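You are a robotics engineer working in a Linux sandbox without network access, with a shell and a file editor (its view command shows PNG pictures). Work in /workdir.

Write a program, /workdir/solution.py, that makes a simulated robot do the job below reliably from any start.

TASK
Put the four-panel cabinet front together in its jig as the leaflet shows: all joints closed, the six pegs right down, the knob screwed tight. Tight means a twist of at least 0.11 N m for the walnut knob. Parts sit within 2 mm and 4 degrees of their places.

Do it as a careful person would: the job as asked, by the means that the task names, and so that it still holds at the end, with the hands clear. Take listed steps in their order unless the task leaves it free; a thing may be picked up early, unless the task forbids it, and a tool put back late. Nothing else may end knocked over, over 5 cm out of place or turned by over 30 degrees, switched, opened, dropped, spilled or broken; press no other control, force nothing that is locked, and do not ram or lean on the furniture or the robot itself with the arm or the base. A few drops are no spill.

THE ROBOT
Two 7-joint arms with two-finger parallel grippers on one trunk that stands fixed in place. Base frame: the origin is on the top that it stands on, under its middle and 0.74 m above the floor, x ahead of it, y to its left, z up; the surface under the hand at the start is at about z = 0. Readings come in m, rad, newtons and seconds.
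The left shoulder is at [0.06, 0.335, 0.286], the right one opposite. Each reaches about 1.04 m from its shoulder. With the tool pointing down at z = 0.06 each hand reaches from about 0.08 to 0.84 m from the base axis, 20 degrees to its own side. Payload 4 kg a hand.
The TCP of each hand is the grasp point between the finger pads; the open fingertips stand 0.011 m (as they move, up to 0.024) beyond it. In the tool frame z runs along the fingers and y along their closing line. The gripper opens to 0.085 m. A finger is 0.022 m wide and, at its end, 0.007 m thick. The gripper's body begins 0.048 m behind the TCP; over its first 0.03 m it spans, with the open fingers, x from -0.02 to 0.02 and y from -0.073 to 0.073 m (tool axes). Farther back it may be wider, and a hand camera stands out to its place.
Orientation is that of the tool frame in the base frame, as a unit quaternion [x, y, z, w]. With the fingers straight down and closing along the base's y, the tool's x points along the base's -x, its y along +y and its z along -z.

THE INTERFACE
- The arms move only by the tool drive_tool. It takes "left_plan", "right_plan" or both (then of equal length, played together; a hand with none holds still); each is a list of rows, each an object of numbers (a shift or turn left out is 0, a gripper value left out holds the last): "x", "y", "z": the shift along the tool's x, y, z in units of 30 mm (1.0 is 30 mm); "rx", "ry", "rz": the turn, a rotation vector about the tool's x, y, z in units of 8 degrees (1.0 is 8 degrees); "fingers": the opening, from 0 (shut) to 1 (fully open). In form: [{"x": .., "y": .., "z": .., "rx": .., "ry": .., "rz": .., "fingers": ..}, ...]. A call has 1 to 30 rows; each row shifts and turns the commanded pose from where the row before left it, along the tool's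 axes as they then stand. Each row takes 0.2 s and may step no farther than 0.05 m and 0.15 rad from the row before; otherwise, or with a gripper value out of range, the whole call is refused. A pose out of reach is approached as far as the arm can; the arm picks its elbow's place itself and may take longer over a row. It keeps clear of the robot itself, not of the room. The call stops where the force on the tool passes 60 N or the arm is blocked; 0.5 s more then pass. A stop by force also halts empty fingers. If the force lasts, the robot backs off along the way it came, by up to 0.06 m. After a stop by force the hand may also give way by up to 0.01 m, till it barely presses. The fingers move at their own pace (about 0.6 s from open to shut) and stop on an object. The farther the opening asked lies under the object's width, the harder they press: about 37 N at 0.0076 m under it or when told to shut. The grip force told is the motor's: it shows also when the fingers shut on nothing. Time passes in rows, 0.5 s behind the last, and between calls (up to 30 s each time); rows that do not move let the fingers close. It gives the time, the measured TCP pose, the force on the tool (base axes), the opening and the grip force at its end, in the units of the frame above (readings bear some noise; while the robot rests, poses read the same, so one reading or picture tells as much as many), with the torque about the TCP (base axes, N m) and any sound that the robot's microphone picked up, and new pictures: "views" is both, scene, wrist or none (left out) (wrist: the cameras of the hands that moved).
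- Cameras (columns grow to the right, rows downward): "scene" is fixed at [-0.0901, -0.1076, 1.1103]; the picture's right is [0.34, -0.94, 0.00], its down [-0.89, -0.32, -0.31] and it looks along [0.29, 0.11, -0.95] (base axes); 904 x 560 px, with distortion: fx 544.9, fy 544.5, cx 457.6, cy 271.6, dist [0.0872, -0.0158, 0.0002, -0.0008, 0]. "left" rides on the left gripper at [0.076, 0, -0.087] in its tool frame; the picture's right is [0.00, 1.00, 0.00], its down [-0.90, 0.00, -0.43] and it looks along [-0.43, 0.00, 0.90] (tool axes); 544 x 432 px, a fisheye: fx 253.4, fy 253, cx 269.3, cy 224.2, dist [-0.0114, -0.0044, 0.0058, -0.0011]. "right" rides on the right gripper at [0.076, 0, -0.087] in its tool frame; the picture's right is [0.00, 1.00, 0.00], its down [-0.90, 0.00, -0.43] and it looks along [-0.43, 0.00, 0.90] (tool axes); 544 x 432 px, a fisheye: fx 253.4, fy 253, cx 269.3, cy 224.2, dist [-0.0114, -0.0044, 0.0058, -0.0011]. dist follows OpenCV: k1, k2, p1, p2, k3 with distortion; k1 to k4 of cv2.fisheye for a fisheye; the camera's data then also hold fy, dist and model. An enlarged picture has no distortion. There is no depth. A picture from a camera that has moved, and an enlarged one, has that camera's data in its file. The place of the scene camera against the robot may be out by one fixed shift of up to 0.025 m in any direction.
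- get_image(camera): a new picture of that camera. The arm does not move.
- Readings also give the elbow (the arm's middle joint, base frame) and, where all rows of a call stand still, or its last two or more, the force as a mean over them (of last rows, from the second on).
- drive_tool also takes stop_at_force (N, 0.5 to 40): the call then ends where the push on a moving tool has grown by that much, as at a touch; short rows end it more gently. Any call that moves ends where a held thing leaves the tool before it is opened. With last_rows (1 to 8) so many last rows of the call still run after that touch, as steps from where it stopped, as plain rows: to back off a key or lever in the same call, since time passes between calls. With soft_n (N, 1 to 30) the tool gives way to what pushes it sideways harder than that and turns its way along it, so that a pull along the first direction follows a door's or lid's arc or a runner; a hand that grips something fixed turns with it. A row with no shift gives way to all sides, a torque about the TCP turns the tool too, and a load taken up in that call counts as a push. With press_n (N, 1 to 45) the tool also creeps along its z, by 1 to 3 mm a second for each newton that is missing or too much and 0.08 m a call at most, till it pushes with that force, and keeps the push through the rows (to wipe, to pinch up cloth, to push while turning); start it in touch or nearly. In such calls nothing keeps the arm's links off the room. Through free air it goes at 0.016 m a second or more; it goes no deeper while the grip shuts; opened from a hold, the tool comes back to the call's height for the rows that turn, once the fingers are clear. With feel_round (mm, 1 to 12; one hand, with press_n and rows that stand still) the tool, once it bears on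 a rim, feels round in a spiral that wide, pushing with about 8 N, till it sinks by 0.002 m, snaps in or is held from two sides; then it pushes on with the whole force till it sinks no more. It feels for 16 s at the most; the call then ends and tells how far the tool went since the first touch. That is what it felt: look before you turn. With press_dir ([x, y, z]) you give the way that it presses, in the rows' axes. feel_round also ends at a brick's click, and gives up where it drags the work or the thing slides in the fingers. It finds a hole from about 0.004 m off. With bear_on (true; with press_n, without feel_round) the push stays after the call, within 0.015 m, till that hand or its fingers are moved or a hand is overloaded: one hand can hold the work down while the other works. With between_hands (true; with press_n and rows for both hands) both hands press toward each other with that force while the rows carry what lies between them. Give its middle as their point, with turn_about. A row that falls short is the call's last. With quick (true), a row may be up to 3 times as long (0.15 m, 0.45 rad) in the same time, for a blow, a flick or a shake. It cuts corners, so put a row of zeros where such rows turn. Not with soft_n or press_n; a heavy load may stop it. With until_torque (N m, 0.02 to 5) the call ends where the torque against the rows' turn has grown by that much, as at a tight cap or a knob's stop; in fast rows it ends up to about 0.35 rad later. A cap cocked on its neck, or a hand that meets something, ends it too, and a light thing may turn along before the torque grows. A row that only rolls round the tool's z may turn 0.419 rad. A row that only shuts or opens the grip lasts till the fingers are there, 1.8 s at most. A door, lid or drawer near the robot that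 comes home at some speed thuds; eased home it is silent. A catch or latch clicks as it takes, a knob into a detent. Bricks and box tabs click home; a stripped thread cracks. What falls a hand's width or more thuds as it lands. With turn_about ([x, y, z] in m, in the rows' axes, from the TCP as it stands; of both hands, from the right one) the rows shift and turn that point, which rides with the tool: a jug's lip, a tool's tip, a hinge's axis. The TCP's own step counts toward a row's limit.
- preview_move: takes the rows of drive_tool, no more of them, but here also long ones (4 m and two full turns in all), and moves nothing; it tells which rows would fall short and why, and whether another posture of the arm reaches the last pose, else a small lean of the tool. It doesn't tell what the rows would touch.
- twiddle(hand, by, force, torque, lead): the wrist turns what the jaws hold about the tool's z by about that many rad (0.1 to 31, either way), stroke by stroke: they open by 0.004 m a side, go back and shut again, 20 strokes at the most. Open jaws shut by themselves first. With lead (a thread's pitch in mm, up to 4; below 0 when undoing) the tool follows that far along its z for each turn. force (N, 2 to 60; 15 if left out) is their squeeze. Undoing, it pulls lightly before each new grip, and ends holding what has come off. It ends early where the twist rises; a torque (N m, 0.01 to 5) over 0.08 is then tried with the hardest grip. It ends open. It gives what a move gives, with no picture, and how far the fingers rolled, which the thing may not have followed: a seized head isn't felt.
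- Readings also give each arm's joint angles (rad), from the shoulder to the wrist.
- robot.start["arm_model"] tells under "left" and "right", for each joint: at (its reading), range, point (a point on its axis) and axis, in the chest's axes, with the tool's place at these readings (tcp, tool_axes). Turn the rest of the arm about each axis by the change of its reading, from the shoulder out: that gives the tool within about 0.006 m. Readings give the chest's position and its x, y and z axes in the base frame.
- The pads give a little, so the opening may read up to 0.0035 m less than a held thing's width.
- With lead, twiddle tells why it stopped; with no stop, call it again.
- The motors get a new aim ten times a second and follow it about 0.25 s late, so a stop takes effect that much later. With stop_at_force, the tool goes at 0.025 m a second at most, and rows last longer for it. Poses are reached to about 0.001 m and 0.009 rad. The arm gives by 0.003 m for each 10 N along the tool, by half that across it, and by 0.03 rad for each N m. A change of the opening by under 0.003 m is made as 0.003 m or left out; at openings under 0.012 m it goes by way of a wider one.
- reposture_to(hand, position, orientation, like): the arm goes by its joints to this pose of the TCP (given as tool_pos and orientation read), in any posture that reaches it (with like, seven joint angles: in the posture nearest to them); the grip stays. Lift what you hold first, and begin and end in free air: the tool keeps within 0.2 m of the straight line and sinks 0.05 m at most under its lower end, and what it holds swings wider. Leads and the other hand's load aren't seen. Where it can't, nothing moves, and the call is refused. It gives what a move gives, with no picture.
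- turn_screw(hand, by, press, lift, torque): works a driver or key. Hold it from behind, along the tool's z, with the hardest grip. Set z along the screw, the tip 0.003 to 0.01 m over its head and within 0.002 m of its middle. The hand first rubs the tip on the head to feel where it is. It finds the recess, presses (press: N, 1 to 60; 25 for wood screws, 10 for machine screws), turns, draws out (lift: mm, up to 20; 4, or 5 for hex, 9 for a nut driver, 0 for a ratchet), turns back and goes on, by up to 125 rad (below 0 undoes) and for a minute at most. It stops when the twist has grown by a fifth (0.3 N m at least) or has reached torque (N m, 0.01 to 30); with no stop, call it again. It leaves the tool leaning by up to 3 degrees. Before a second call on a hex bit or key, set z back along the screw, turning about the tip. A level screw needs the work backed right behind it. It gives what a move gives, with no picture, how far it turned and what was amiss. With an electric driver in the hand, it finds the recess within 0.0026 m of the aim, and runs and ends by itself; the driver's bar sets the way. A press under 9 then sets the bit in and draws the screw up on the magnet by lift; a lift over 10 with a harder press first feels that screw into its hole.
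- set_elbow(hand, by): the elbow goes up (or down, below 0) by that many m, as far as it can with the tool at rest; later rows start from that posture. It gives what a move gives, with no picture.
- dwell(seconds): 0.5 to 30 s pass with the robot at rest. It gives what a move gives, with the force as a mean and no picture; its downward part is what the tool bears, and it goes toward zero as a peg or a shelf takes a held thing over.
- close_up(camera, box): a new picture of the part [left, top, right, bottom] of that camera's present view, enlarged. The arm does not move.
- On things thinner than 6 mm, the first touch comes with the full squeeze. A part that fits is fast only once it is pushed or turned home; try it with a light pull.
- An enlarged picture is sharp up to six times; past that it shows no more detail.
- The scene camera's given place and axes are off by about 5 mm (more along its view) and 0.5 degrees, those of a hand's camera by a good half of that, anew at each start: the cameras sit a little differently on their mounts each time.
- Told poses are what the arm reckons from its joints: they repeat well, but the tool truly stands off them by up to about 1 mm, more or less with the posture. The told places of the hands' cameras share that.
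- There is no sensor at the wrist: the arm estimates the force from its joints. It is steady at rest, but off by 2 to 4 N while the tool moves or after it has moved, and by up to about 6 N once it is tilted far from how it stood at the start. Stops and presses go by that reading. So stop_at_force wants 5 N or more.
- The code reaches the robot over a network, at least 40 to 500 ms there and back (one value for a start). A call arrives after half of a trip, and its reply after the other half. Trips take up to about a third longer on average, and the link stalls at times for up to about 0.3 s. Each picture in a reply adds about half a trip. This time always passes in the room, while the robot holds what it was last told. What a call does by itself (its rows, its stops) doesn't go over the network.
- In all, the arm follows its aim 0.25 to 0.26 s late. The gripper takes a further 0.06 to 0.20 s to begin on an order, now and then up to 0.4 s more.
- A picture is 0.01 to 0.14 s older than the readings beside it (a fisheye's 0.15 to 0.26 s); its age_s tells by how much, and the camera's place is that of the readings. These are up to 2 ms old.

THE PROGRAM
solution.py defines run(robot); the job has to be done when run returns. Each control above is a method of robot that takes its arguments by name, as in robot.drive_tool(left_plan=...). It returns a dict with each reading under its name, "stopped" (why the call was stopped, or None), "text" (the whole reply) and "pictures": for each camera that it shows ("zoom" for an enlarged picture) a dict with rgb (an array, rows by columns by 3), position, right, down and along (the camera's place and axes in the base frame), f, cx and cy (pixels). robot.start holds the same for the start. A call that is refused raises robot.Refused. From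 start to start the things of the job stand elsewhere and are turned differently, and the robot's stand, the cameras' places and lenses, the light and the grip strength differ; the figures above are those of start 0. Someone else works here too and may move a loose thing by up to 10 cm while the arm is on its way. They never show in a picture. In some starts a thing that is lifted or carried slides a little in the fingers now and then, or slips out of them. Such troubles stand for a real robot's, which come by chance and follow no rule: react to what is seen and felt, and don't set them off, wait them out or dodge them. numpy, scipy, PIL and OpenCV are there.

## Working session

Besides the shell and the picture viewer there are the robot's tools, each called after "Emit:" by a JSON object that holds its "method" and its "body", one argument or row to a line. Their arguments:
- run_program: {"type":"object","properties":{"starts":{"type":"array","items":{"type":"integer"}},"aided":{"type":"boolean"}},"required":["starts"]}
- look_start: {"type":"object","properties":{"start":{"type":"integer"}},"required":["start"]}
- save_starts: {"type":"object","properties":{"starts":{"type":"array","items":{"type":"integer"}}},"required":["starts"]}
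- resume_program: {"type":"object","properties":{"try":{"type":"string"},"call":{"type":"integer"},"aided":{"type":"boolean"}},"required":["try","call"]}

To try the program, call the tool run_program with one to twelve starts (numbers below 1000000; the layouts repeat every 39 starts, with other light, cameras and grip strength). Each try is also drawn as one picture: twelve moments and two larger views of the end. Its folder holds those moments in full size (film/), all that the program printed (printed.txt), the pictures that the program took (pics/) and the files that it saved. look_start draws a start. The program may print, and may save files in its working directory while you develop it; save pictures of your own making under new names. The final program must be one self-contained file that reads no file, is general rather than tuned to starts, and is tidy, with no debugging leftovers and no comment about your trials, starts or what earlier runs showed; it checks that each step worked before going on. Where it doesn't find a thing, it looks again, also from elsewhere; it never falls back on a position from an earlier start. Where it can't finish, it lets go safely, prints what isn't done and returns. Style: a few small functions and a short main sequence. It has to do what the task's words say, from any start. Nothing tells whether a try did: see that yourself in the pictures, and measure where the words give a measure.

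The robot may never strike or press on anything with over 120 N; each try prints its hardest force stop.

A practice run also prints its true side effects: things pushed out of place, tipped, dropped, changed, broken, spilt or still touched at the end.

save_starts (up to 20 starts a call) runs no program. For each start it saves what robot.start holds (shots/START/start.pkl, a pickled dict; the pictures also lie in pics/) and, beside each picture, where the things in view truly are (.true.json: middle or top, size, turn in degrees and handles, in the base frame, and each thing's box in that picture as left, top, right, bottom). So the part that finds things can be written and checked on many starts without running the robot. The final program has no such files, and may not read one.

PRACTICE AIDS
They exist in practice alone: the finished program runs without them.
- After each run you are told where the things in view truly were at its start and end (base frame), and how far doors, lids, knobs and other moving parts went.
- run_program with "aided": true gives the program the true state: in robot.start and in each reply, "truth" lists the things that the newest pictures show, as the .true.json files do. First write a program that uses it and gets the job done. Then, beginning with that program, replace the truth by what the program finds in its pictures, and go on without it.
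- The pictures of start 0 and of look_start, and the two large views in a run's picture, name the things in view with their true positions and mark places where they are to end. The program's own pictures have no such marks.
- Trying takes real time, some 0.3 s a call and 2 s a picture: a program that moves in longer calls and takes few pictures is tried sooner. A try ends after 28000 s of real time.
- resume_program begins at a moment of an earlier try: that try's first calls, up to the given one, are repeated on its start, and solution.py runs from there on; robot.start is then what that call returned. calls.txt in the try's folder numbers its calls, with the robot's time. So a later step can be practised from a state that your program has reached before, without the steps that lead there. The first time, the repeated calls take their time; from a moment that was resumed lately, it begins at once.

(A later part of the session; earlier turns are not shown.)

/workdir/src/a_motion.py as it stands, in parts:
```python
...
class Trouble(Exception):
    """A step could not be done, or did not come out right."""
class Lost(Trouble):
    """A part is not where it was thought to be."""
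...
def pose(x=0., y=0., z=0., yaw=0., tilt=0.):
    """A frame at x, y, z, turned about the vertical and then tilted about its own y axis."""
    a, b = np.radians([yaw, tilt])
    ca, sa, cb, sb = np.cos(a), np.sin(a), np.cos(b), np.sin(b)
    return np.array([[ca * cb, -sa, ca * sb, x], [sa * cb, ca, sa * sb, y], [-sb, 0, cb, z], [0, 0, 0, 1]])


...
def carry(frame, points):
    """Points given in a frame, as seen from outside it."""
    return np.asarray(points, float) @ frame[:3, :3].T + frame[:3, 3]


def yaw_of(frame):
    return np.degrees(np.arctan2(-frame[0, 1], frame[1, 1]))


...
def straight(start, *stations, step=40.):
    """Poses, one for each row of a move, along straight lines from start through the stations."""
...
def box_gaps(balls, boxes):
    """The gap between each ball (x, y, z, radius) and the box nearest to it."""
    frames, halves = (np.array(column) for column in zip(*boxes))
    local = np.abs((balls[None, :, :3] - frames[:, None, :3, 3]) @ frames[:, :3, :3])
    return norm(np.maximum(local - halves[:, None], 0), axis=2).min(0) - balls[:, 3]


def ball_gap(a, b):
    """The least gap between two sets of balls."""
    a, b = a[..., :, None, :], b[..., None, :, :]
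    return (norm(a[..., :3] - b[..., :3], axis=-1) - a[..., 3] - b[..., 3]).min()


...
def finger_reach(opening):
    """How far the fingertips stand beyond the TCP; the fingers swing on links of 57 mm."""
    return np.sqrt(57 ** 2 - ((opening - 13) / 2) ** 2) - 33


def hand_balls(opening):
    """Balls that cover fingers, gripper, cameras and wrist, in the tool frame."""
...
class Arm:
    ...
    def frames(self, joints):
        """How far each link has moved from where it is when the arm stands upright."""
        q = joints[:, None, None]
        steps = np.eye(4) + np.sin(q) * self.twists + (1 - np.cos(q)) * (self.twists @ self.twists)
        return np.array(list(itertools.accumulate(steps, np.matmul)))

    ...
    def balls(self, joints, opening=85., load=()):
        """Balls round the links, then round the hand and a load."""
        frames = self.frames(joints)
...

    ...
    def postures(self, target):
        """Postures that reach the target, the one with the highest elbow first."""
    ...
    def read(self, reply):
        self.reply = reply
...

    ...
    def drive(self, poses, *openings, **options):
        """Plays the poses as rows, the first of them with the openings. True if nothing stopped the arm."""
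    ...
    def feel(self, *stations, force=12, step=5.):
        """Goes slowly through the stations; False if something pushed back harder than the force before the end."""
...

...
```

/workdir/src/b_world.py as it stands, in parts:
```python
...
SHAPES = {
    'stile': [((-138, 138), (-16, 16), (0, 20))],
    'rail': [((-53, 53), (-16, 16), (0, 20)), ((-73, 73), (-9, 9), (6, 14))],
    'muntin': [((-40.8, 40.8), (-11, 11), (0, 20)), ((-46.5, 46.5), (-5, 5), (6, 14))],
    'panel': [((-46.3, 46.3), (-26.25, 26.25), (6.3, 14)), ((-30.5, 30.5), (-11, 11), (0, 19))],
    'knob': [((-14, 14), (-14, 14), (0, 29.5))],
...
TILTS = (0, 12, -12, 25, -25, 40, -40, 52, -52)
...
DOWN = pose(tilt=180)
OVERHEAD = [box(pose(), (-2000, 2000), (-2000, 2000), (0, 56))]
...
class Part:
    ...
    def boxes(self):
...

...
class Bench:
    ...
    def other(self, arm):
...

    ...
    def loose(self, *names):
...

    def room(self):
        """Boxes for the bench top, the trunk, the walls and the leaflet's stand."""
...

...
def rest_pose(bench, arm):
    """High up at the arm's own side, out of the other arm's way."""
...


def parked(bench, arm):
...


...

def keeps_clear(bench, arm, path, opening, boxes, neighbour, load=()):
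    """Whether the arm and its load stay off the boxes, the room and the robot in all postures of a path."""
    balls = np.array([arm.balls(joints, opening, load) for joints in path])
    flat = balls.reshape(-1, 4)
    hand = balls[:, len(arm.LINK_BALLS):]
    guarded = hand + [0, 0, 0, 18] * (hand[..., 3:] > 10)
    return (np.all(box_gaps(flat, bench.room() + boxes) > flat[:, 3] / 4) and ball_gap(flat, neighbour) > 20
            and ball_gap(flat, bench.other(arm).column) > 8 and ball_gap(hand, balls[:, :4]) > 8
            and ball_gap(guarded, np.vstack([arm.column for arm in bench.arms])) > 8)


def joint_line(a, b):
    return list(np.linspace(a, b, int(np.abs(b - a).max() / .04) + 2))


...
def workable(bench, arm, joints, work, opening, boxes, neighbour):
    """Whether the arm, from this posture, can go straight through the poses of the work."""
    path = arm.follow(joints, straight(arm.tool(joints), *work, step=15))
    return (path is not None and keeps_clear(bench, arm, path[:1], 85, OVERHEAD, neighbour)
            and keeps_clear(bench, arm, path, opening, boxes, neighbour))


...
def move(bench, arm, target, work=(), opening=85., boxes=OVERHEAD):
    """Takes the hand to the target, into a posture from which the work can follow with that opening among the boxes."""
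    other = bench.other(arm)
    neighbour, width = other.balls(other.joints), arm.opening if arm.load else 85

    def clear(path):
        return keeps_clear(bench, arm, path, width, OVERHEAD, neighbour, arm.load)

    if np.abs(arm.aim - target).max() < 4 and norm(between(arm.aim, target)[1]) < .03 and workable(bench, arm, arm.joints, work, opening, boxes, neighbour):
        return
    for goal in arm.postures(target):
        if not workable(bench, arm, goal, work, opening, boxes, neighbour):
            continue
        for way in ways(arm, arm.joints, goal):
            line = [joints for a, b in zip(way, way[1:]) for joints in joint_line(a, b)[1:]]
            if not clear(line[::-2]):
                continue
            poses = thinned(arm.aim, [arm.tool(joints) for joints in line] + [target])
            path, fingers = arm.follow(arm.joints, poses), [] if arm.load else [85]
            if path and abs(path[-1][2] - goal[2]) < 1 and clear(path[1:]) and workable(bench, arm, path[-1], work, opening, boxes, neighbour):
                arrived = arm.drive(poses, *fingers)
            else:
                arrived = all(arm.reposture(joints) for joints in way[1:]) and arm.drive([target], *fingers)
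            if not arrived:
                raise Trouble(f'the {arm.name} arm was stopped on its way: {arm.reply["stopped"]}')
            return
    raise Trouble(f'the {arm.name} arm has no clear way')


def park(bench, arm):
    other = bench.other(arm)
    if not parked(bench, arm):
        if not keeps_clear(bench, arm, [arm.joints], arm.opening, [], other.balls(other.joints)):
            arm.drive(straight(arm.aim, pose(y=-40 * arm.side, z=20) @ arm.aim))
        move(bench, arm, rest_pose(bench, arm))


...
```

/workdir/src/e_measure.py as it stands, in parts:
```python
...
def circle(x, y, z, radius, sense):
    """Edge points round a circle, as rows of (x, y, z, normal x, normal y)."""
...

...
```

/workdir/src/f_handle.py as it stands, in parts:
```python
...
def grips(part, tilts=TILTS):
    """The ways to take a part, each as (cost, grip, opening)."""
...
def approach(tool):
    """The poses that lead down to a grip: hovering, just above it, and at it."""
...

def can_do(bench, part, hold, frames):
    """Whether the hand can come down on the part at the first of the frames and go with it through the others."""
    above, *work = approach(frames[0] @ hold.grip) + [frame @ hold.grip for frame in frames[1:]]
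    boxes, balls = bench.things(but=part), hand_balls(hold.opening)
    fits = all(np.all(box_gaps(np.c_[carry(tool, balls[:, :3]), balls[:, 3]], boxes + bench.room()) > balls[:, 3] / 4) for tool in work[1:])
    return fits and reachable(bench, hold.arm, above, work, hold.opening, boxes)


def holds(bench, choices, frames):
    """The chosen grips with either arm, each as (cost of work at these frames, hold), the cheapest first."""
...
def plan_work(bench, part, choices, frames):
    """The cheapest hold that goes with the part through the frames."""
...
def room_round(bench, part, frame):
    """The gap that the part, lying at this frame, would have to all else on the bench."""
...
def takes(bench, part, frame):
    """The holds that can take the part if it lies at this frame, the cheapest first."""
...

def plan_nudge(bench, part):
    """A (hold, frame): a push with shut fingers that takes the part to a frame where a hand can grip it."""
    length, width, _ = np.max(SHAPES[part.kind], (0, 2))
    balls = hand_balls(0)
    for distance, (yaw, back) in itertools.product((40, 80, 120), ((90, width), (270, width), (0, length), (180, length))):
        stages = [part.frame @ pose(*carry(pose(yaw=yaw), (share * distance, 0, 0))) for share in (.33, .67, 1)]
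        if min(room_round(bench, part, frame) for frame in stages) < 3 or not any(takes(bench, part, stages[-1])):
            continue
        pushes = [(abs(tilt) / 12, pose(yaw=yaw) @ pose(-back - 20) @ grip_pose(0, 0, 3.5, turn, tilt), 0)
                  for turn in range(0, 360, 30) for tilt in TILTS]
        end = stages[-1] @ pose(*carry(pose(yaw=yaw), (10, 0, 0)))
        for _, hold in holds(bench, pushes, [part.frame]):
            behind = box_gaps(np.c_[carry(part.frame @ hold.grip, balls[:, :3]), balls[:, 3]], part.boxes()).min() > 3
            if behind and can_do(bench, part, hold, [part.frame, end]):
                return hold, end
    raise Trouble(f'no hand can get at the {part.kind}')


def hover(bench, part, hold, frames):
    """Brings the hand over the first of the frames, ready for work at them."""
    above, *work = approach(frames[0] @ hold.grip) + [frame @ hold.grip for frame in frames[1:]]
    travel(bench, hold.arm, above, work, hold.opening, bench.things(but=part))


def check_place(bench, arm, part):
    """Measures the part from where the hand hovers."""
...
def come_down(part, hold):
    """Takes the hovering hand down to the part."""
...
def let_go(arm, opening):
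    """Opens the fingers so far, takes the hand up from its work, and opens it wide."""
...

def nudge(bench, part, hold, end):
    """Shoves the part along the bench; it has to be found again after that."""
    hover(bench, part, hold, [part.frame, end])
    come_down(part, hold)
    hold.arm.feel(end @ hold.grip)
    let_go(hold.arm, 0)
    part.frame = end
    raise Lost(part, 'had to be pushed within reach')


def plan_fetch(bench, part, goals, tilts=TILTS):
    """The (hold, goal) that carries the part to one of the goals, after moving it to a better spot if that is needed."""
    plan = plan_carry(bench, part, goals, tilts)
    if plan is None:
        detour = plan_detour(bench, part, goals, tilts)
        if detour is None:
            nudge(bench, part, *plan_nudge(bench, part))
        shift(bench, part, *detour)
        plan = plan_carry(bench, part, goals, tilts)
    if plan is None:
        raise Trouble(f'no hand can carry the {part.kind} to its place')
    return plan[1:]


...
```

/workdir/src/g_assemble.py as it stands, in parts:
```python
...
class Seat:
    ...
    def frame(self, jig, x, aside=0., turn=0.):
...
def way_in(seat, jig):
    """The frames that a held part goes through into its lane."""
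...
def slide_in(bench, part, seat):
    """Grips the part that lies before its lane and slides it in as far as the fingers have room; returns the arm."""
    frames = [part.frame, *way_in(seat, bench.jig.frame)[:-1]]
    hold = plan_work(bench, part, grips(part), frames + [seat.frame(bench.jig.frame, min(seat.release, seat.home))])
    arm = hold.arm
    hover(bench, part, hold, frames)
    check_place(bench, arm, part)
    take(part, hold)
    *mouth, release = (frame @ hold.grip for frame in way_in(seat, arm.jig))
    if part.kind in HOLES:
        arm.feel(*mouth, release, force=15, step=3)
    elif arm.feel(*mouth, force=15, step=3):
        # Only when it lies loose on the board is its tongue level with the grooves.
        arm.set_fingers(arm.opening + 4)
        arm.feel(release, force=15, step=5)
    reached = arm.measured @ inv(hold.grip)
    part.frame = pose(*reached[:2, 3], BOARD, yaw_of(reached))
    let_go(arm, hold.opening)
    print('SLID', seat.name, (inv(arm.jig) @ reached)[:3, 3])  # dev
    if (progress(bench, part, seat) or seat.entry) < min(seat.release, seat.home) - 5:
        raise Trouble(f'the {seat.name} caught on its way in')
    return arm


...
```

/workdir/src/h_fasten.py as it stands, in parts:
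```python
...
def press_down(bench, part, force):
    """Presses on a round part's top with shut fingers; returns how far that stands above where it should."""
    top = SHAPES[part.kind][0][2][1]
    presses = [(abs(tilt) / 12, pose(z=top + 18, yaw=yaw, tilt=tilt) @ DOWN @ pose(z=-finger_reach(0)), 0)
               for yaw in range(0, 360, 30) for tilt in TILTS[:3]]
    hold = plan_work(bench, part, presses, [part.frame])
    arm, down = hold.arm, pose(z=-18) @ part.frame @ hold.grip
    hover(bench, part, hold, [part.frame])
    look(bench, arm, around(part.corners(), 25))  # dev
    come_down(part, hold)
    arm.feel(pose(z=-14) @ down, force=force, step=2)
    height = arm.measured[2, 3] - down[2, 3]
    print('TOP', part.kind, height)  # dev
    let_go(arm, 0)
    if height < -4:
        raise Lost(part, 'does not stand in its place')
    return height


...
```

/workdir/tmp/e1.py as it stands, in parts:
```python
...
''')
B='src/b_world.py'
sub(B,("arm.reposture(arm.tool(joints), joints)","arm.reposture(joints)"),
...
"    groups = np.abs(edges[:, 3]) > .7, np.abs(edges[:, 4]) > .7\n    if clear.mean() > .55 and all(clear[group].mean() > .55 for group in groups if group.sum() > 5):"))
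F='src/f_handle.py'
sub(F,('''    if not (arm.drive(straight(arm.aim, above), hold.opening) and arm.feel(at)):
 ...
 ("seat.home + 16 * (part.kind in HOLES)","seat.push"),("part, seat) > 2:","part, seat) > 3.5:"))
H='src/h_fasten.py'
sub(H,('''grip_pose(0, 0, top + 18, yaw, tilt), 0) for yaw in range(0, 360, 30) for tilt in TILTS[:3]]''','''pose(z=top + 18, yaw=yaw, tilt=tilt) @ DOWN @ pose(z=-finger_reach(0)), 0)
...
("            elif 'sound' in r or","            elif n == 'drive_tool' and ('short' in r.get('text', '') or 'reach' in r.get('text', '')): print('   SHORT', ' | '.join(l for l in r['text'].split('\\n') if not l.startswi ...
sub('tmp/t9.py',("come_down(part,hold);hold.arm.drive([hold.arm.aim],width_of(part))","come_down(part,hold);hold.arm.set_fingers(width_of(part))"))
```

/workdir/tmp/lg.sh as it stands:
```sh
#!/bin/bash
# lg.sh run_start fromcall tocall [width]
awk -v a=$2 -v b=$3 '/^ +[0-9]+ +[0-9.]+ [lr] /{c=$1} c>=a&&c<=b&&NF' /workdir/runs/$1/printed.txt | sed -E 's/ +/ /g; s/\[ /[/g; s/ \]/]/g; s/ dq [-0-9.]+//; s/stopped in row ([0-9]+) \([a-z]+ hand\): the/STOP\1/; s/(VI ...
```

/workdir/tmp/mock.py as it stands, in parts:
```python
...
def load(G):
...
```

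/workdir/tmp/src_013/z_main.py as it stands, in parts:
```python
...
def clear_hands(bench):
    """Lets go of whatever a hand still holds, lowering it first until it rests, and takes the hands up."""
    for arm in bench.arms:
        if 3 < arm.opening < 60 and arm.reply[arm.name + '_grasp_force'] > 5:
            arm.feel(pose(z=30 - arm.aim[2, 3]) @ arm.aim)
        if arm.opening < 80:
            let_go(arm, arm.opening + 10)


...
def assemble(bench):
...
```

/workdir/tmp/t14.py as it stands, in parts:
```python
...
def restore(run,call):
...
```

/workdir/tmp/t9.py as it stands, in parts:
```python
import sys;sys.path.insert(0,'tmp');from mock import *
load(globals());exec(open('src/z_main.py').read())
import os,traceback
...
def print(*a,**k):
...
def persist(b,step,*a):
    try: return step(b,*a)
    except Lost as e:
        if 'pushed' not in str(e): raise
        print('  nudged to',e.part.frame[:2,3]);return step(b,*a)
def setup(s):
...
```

```bash
cd /workdir && tmp/lg.sh 013_start36 250 270 165; cat > tmp/t18.py <<'EOF'
import sys;sys.path.insert(0,'tmp');from t14 import *
def draw(b,extra=()):
    im=np.full((760,1500,3),255,np.uint8)
    px=lambda p:(int(750-p[1]),int(720-p[0]))
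    for p in [b.jig]+b.parts:
        if p.frame is None: continue
        for f,h in p.boxes():
            cv2.polylines(im,[np.array([px(carry(f,(h[0]*a,h[1]*c,0))) for a,c in((1,1),(1,-1),(-1,-1),(-1,1))])],True,(0,0,0))
    for f,h in b.room()[1:]: cv2.polylines(im,[np.array([px(carry(f,(h[0]*a,h[1]*c,h[2]))) for a,c in((1,1),(1,-1),(-1,-1),(-1,1))])],True,(255,0,0))
    for a in b.arms: cv2.circle(im,px(a.shoulder),46,(0,0,255))
    return im
if __name__=='__main__':
    b=restore('013_start36',250);cv2.imwrite('tmp/a.jpg',draw(b)[200:,500:1400])
    print([(p.frame[:2,3],yaw_of(p.frame)) for p in b.loose('panel')],b.arms[1].shoulder)
EOF
python3 tmp/t18.py
```

```text
 251 502.3 l move park n25 to [380. 560. 400.] err [-1.8 0.9 -0.1] [0. -9. -1.] w 84.8 F [-1.6 -0.5 -0.3] 
 252 505.2 r move travel n11 to [213.4 -425.4 111.4] err [-0. -1.75 0.84] [2. -7. -6.] w 84.8 F [1. -0.7 2.7] 
 253 506.7 r come_down nudge n 2 to [165.9 -423.8 54.7] err [0.54 -0.61 0.73] [1. -7. -4.] w 0.0 F [2.2 -0.2 1.8] 
 254 508.5 r feel come_down n 6 to [165.9 -423.8 28.7] err [1.24 -1.31 0.73] [1. -7. -4.] w 0.0 F [2.4 0.7 2.] 
 255 511.3 r feel nudge n11 to [167.6 -373.8 28.7] err [1.49 -2.18 0.93] [1. -7. -4.] w 0.0 F [1.3 -1.3 2.2] 
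 256 513.2 r let_go nudge n 4 to [215.1 -375.5 111.4] err [0.95 -1.92 2.24] [1. -8. -4.] w 85.2 F [-0.3 -1.5 -0.1] 
the panel had to be pushed within reach; trying again
 257 516.6 r move travel n14 to [154.7 -230.8 253.] err [-0.24 -2.87 0.7] [-1. -16. -6.] w 85.2 F [-0.2 -2.5 0.4] 
 VIEW 54 look_at
no hand can get at the panel; trying again
no hand can get at the panel; trying again
no hand can get at the panel; trying again
Not done, because no hand can get at the panel. Not fitted: knob stile, panel, knob, peg, peg, peg, peg, peg, peg.
END clock 516.6 calls 258 cpu 50.777066267
[(array([ 153., -357.]), np.float64(88.0))] [  59.87 -330.12  285.8 ]
```

View /workdir/tmp/a.jpg

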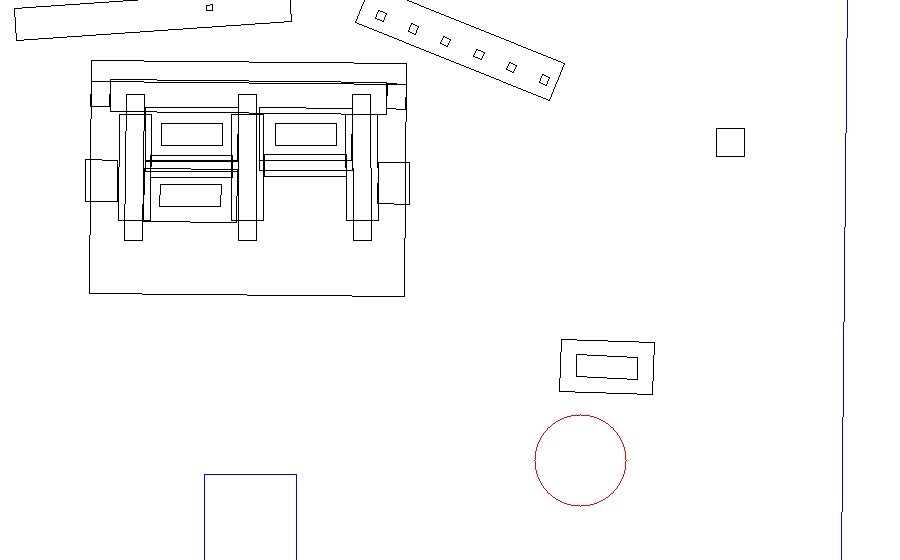

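```bash
cd /workdir && cat > tmp/e2.py <<'EOF'
import sys;sys.path.insert(0,'tmp');from sub import *
F='src/f_handle.py'
cut(F,"def plan_nudge","def hover",'''def touches(part, height, alongs=(0,)):
    """The ways to set the lowest point of the shut fingers at a height over a part's middle line, each as (cost, grip, opening)."""
    return [(abs(along) / 20 + abs(tilt) / 12, pose(along, 0, height, yaw, tilt) @ DOWN @ pose(-9 * np.sign(tilt), 0, -finger_reach(0)), 0)
            for along in alongs for yaw in range(0, 360, 30) for tilt in TILTS]


def plan_drag(bench, part):
    """A (hold, frame): fingertips on the part's top that draw it to a frame where a hand can grip it."""
    length, _, top = np.max(SHAPES[part.kind], (0, 2))
    least = min(room_round(bench, part, part.frame) - 1, 5)
    for distance in (70, 120):
        tracks = [[pose(*carry(pose(yaw=yaw), (share * distance, 0, 0))) @ part.frame for share in (.1, .4, .7, 1)] for yaw in range(0, 360, 30)]
        for track in sorted(tracks, key=lambda track: -room_round(bench, part, track[-1])):
            if all(room_round(bench, part, frame) > least for frame in track) and all(any(takes(bench, part, frame)) for frame in track[2:]):
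                for _, hold in holds(bench, touches(part, top + 2, (0, length / 2, -length / 2)), [part.frame]):
                    if can_do(bench, part, hold, [part.frame, track[-1]]):
                        return hold, track[-1]
    raise Trouble(f'no hand can get at the {part.kind}')


''')
cut(F,"def nudge","def plan_fetch",'''def drag(bench, part, hold, end):
    """Draws the part along the bench under the fingertips; it has to be found again after that."""
    hover(bench, part, hold, [part.frame, end])
    check_place(bench, hold.arm, part)
    come_down(part, hold)
    hold.arm.feel(*(pose(z=-5) @ frame @ hold.grip for frame in (part.frame, end)), force=30)
    let_go(hold.arm, 0)
    part.frame = end
    raise Lost(part, 'had to be drawn within reach')


''')
sub(F,("nudge(bench, part, *plan_nudge(bench, part))","drag(bench, part, *plan_drag(bench, part))"))
H='src/h_fasten.py'
cut(H,"    top = SHAPES","    arm, down",'''    hold = plan_work(bench, part, touches(part, SHAPES[part.kind][0][2][1] + 18), [part.frame])
''')
sub('tmp/t9.py',("'pushed' not in","'drawn' not in"))
EOF
python3 tmp/e2.py && cat > tmp/t19.py <<'EOF'
import sys;sys.path.insert(0,'tmp');from mock import *
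load(globals())
p=Part('peg',pose())
for c,g,o in touches(p,10)[:9]:
    hb=hand_balls(0);print(carry(g,[(x,0,finger_reach(0)) for x in(-11,11)]).round(1).tolist())
EOF
python3 tmp/t19.py; python3 tmp/t9.py 10 18 30 32 36
```

```text
[[11.0, 0.0, 10.0], [-11.0, 0.0, 10.0]]
[[19.6, 0.0, 5.8], [-2.0, 0.0, 10.4]]
[[2.0, 0.0, 10.4], [-19.6, 0.0, 5.8]]
[[18.1, 0.0, 1.5], [-1.8, 0.0, 10.8]]
[[1.8, 0.0, 10.8], [-18.1, 0.0, 1.5]]
[[15.3, 0.0, -2.9], [-1.5, 0.0, 11.3]]
[[1.5, 0.0, 11.3], [-15.3, 0.0, -2.9]]
[[12.3, 0.0, -5.8], [-1.2, 0.0, 11.6]]
[[1.2, 0.0, 11.6], [-12.3, 0.0, -5.8]]
  nudged to [585.38 414.  ]
10 [313.   0.] clock 920 calls 339 rep 2 12 detours ['rail'] cpu 8.0
  nudged to [ 243. -359.]
   FAIL the left arm has no clear way ['<module>', 'assemble', 'persist', 'install', 'shift', 'bring', 'hover', 'travel', 'move'] 9
18 [313.   0.] clock 393 calls 183 rep 0 0 detours ['panel'] cpu 8.9
  nudged to [ 232. -370.]
   FAIL the left arm has no clear way ['<module>', 'assemble', 'persist', 'install', 'shift', 'bring', 'hover', 'travel', 'move'] 9
30 [313.   0.] clock 416 calls 187 rep 4 38 detours ['panel'] cpu 7.2
  nudged to [ 239.62 -352.  ]
32 [313. -50.] clock 894 calls 334 rep 4 21 detours ['panel'] cpu 7.8
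  nudged to [ 222. -359.]
   FAIL the left arm has no clear way ['<module>', 'assemble', 'persist', 'install', 'shift', 'bring', 'hover', 'travel', 'move'] 9
36 [313.   0.] clock 396 calls 183 rep 0 0 detours ['panel'] cpu 7.5
```

```bash
cd /workdir && sed -i 's/pose(-9 \* np.sign(tilt), 0/pose(9 * np.sign(tilt), 0/' src/f_handle.py && cat > tmp/t20.py <<'EOF'
import sys;sys.path.insert(0,'tmp');sys.argv=['x'];exec(open('tmp/t9.py').read().split("if __name__")[0])
_move=move
def move(bench,arm,target,work=(),opening=85.,boxes=OVERHEAD):
    try: _move(bench,arm,target,work,opening,boxes)
    except Trouble:
        o=bench.other(arm);nb=o.balls(o.joints)
        print(arm.name,arm.joints,'other',o.joints,parked(bench,o),'rest',next(o.postures(rest_pose(bench,o))),target[:3,3])
        for g in arm.postures(target): print(g,workable(bench,arm,g,work,opening,boxes,nb),ball_gap(arm.balls(g),nb))
        print('start clear',keeps_clear(bench,arm,[arm.joints],85,OVERHEAD,nb))
        raise
robot,bench=setup(36)
park(bench,bench.arms[0]);park(bench,bench.arms[1])
try: assemble(bench)
except Trouble as e: print(e)
EOF
python3 tmp/t20.py
```

```text
  nudged to [ 222. -359.]
```

```bash
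cd /workdir && sed -i 's/pose(9 \* np.sign(tilt), 0/pose(-9 * np.sign(tilt), 0/' src/f_handle.py && python3 tmp/t20.py; sed -i 's/pose(-9 \* np.sign(tilt), 0/pose(9 * np.sign(tilt), 0/' src/f_handle.py;  python3 tmp/t9.py 10 18 30 32 36
```

```text
  nudged to [ 222. -359.]
left [ 1.16  1.14 -0.21  0.53 -0.02  1.46 -1.7 ] other [-0.69 -0.28 -0.27  1.87 -0.15  1.11  0.18] True rest [-0.27 -0.27  0.    1.88 -0.    1.1   0.01] [ 222.   -359.    123.97]
[ 1.34  1.21  0.    0.37 -0.    1.57  0.3 ] True 43.84085775293195
[ 1.42  1.21  0.5   0.38 -0.47  1.59  0.4 ] True 43.9453821684223
[ 1.27  1.24 -0.5   0.36  0.47  1.59  0.21] True 43.804707268838285
[ 1.49  1.26  1.    0.4  -0.94  1.66  0.48] True 44.05607367129642
[ 1.22  1.3  -1.    0.35  0.94  1.65  0.13] True 43.849340983538724
start clear False
the left arm has no clear way
  nudged to [585.38 414.  ]
10 [313.   0.] clock 920 calls 339 rep 2 12 detours ['rail'] cpu 8.9Traceback (most recent call last):
  File "/workdir/tmp/t9.py", line 54, in <module>
    assemble(bench)
    ~~~~~~~~^^^^^^^
  File "<string>", line 51, in assemble
  File "/workdir/tmp/t9.py", line 28, in persist
    try: return step(b,*a)
                ~~~~^^^^^^
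  File "/workdir/src/g_assemble.py", line 131, in install
    shift(bench, part, *plan_fetch(bench, part, entries(bench, seat)))
                        ~~~~~~~~~~^^^^^^^^^^^^^^^^^^^^^^^^^^^^^^^^^^^
  File "/workdir/src/f_handle.py", line 236, in plan_fetch
    drag(bench, part, *plan_drag(bench, part))
    ~~~~^^^^^^^^^^^^^^^^^^^^^^^^^^^^^^^^^^^^^^
  File "/workdir/src/f_handle.py", line 225, in drag
    let_go(hold.arm, 0)
    ~~~~~~^^^^^^^^^^^^^
  File "/workdir/src/f_handle.py", line 152, in let_go
    arm.drive([arm.aim] + straight(arm.aim, *approach(arm.aim)[1::-1]), opening, opening, opening, 85)
    ~~~~~~~~~^^^^^^^^^^^^^^^^^^^^^^^^^^^^^^^^^^^^^^^^^^^^^^^^^^^^^^^^^^^^^^^^^^^^^^^^^^^^^^^^^^^^^^^^^
  File "/workdir/src/a_motion.py", line 232, in drive
    if not all(self.order('drive_tool', **{self.name + '_plan': rows[i:i + 30]}, **options) for i in range(0, len(rows), 30)):
           ~~~^^^^^^^^^^^^^^^^^^^^^^^^^^^^^^^^^^^^^^^^^^^^^^^^^^^^^^^^^^^^^^^^^^^^^^^^^^^^^^^^^^^^^^^^^^^^^^^^^^^^^^^^^^^^^^^
  File "/workdir/src/a_motion.py", line 232, in <genexpr>
    if not all(self.order('drive_tool', **{self.name + '_plan': rows[i:i + 30]}, **options) for i in range(0, len(rows), 30)):
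               ~~~~~~~~~~^^^^^^^^^^^^^^^^^^^^^^^^^^^^^^^^^^^^^^^^^^^^^^^^^^^^^^^^^^^^^^^^^^
  File "/workdir/src/a_motion.py", line 219, in order
    self.read(getattr(self.robot, control)(**arguments))
              ~~~~~~~~~~~~~~~~~~~~~~~~~~~~^^^^^^^^^^^^^
  File "/workdir/tmp/mock.py", line 22, in drive_tool
    a.aim=a.aim@s.G['rigid'](sh,tu);q=a.solve(a.joints,a.aim);assert q is not None,(n,a.joints);a.joints=q
                                                                     ^^^^^^^^^^^^^
AssertionError: ('left', array([ 1.24,  1.35,  0.15,  0.25, -0.35,  1.6 , -1.31]))
```

```bash
cd /workdir && cat > tmp/e3.py <<'EOF'
import sys;sys.path.insert(0,'tmp');from sub import *
B='src/b_world.py'
cut(B,"def keeps_clear","def joint_line",'''def clearances(bench, arm, path, opening, boxes, neighbour, load=()):
    """The room to spare, in all postures of a path, to the boxes, the other arm, the arm itself and the arms' columns."""
    balls = np.array([arm.balls(joints, opening, load) for joints in path])
    flat, hand = balls.reshape(-1, 4), balls[:, len(arm.LINK_BALLS):]
    guarded = hand + [0, 0, 0, 18] * (hand[..., 3:] > 10)
    return np.array([np.min(box_gaps(flat, bench.room() + boxes) - flat[:, 3] / 4), ball_gap(flat, neighbour) - 20,
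                     ball_gap(hand, balls[:, :4]) - 8, ball_gap(flat, bench.other(arm).column) - 8,
                     ball_gap(guarded, np.vstack([arm.column for arm in bench.arms])) - 8])


''')
sub(B,('''    return (path is not None and keeps_clear(bench, arm, path[:1], 85, OVERHEAD, neighbour)
            and keeps_clear(bench, arm, path, opening, boxes, neighbour))''','''    return (path is not None and clearances(bench, arm, path[:1], 85, OVERHEAD, neighbour).min() > 0
            and clearances(bench, arm, path, opening, boxes, neighbour).min() > 0)'''),
('''
    def clear(path):
        return keeps_clear(bench, arm, path, width, OVERHEAD, neighbour, arm.load)
''','''    least = np.minimum(clearances(bench, arm, [arm.joints], width, OVERHEAD, neighbour, arm.load) - 2, 0)

    def clear(path):
        return np.all(clearances(bench, arm, path, width, OVERHEAD, neighbour, arm.load) > least)
'''),
('''    other = bench.other(arm)
    if not parked(bench, arm):
        if not keeps_clear(bench, arm, [arm.joints], arm.opening, [], other.balls(other.joints)):
            arm.drive(straight(arm.aim, pose(y=-40 * arm.side, z=20) @ arm.aim))
''','''    if not parked(bench, arm):
'''))
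F='src/f_handle.py'
sub(F,('''def can_do(''','''def course(hold, frames):
    """The poses of a hand that comes down at the first of the frames, goes through them and leaves from the last."""
    tools = [frame @ hold.grip for frame in frames]
    return approach(tools[0]) + (tools[1:] + approach(tools[-1])[1::-1] if tools[1:] else [])


def can_do('''),
("above, *work = approach(frames[0] @ hold.grip) + [frame @ hold.grip for frame in frames[1:]]","above, *work = course(hold, frames)"),
("for tool in work[1:])","for tool in work[1:len(frames) + 1])"))
sub('src/g_assemble.py',('''    frames = [part.frame, *way_in(seat, bench.jig.frame)[:-1]]
    hold = plan_work(bench, part, grips(part), frames + [seat.frame(bench.jig.frame, min(seat.release, seat.home))])
''','''    frames = [part.frame, *way_in(seat, bench.jig.frame)[:-1], seat.frame(bench.jig.frame, min(seat.release, seat.home))]
    hold = plan_work(bench, part, grips(part), frames)
'''))
EOF
python3 tmp/e3.py; grep -n keeps_clear src/*.py dev_log.py; (python3 tmp/t9.py $(seq 0 19) > tmp/m1.txt 2>&1 & python3 tmp/t9.py $(seq 20 38) > tmp/m2.txt 2>&1; wait; cat tmp/m1.txt tmp/m2.txt | grep -v 'detours \[\]'; cat tmp/m?.txt | grep -c clock)
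```

```text
  nudged to [585.38 414.  ]
10 [313.   0.] clock 920 calls 339 rep 2 12 detours ['rail'] cpu 7.4
  nudged to [ 243. -359.]
18 [313.   0.] clock 916 calls 337 rep 2 15 detours ['panel'] cpu 8.7
24 [313.   0.] clock 974 calls 341 rep 8 104 detours ['panel'] cpu 10.5
  nudged to [ 232. -370.]
30 [313.   0.] clock 912 calls 336 rep 4 38 detours ['panel'] cpu 7.8
  nudged to [ 239.62 -352.  ]
32 [313. -50.] clock 896 calls 334 rep 4 21 detours ['panel'] cpu 8.1
  nudged to [ 222. -359.]
36 [313.   0.] clock 894 calls 332 rep 0 0 detours ['panel'] cpu 8.1
39
```

```bash
cd /workdir && cat > tmp/e4.py <<'EOF'
import sys;sys.path.insert(0,'tmp');from sub import *
sub('src/b_world.py',("least = np.minimum(clearances(bench, arm, [arm.joints], width, OVERHEAD, neighbour, arm.load) - 2, 0)","least = np.clip(clearances(bench, arm, [arm.joints], width, OVERHEAD, neighbour, arm.load) - 2, [-4, -15, -8, -8, -15], 0)"))
sub('src/z_main.py',("        if arm.opening < 80:\n","        if arm.opening < 80 or arm.aim[2, 3] < 85:\n"))
EOF
python3 tmp/e4.py; python3 tmp/t9.py 16 18 36; ./mk.sh dev_log.py
```

```text
16 [ 313. -200.] clock 1037 calls 352 rep 12 109 detours [] cpu 8.8
  nudged to [ 243. -359.]
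18 [313.   0.] clock 916 calls 337 rep 2 15 detours ['panel'] cpu 11.3
  nudged to [ 222. -359.]
36 [313.   0.] clock 894 calls 332 rep 0 0 detours ['panel'] cpu 10.7
1520 solution.py
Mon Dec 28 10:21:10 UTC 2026
```

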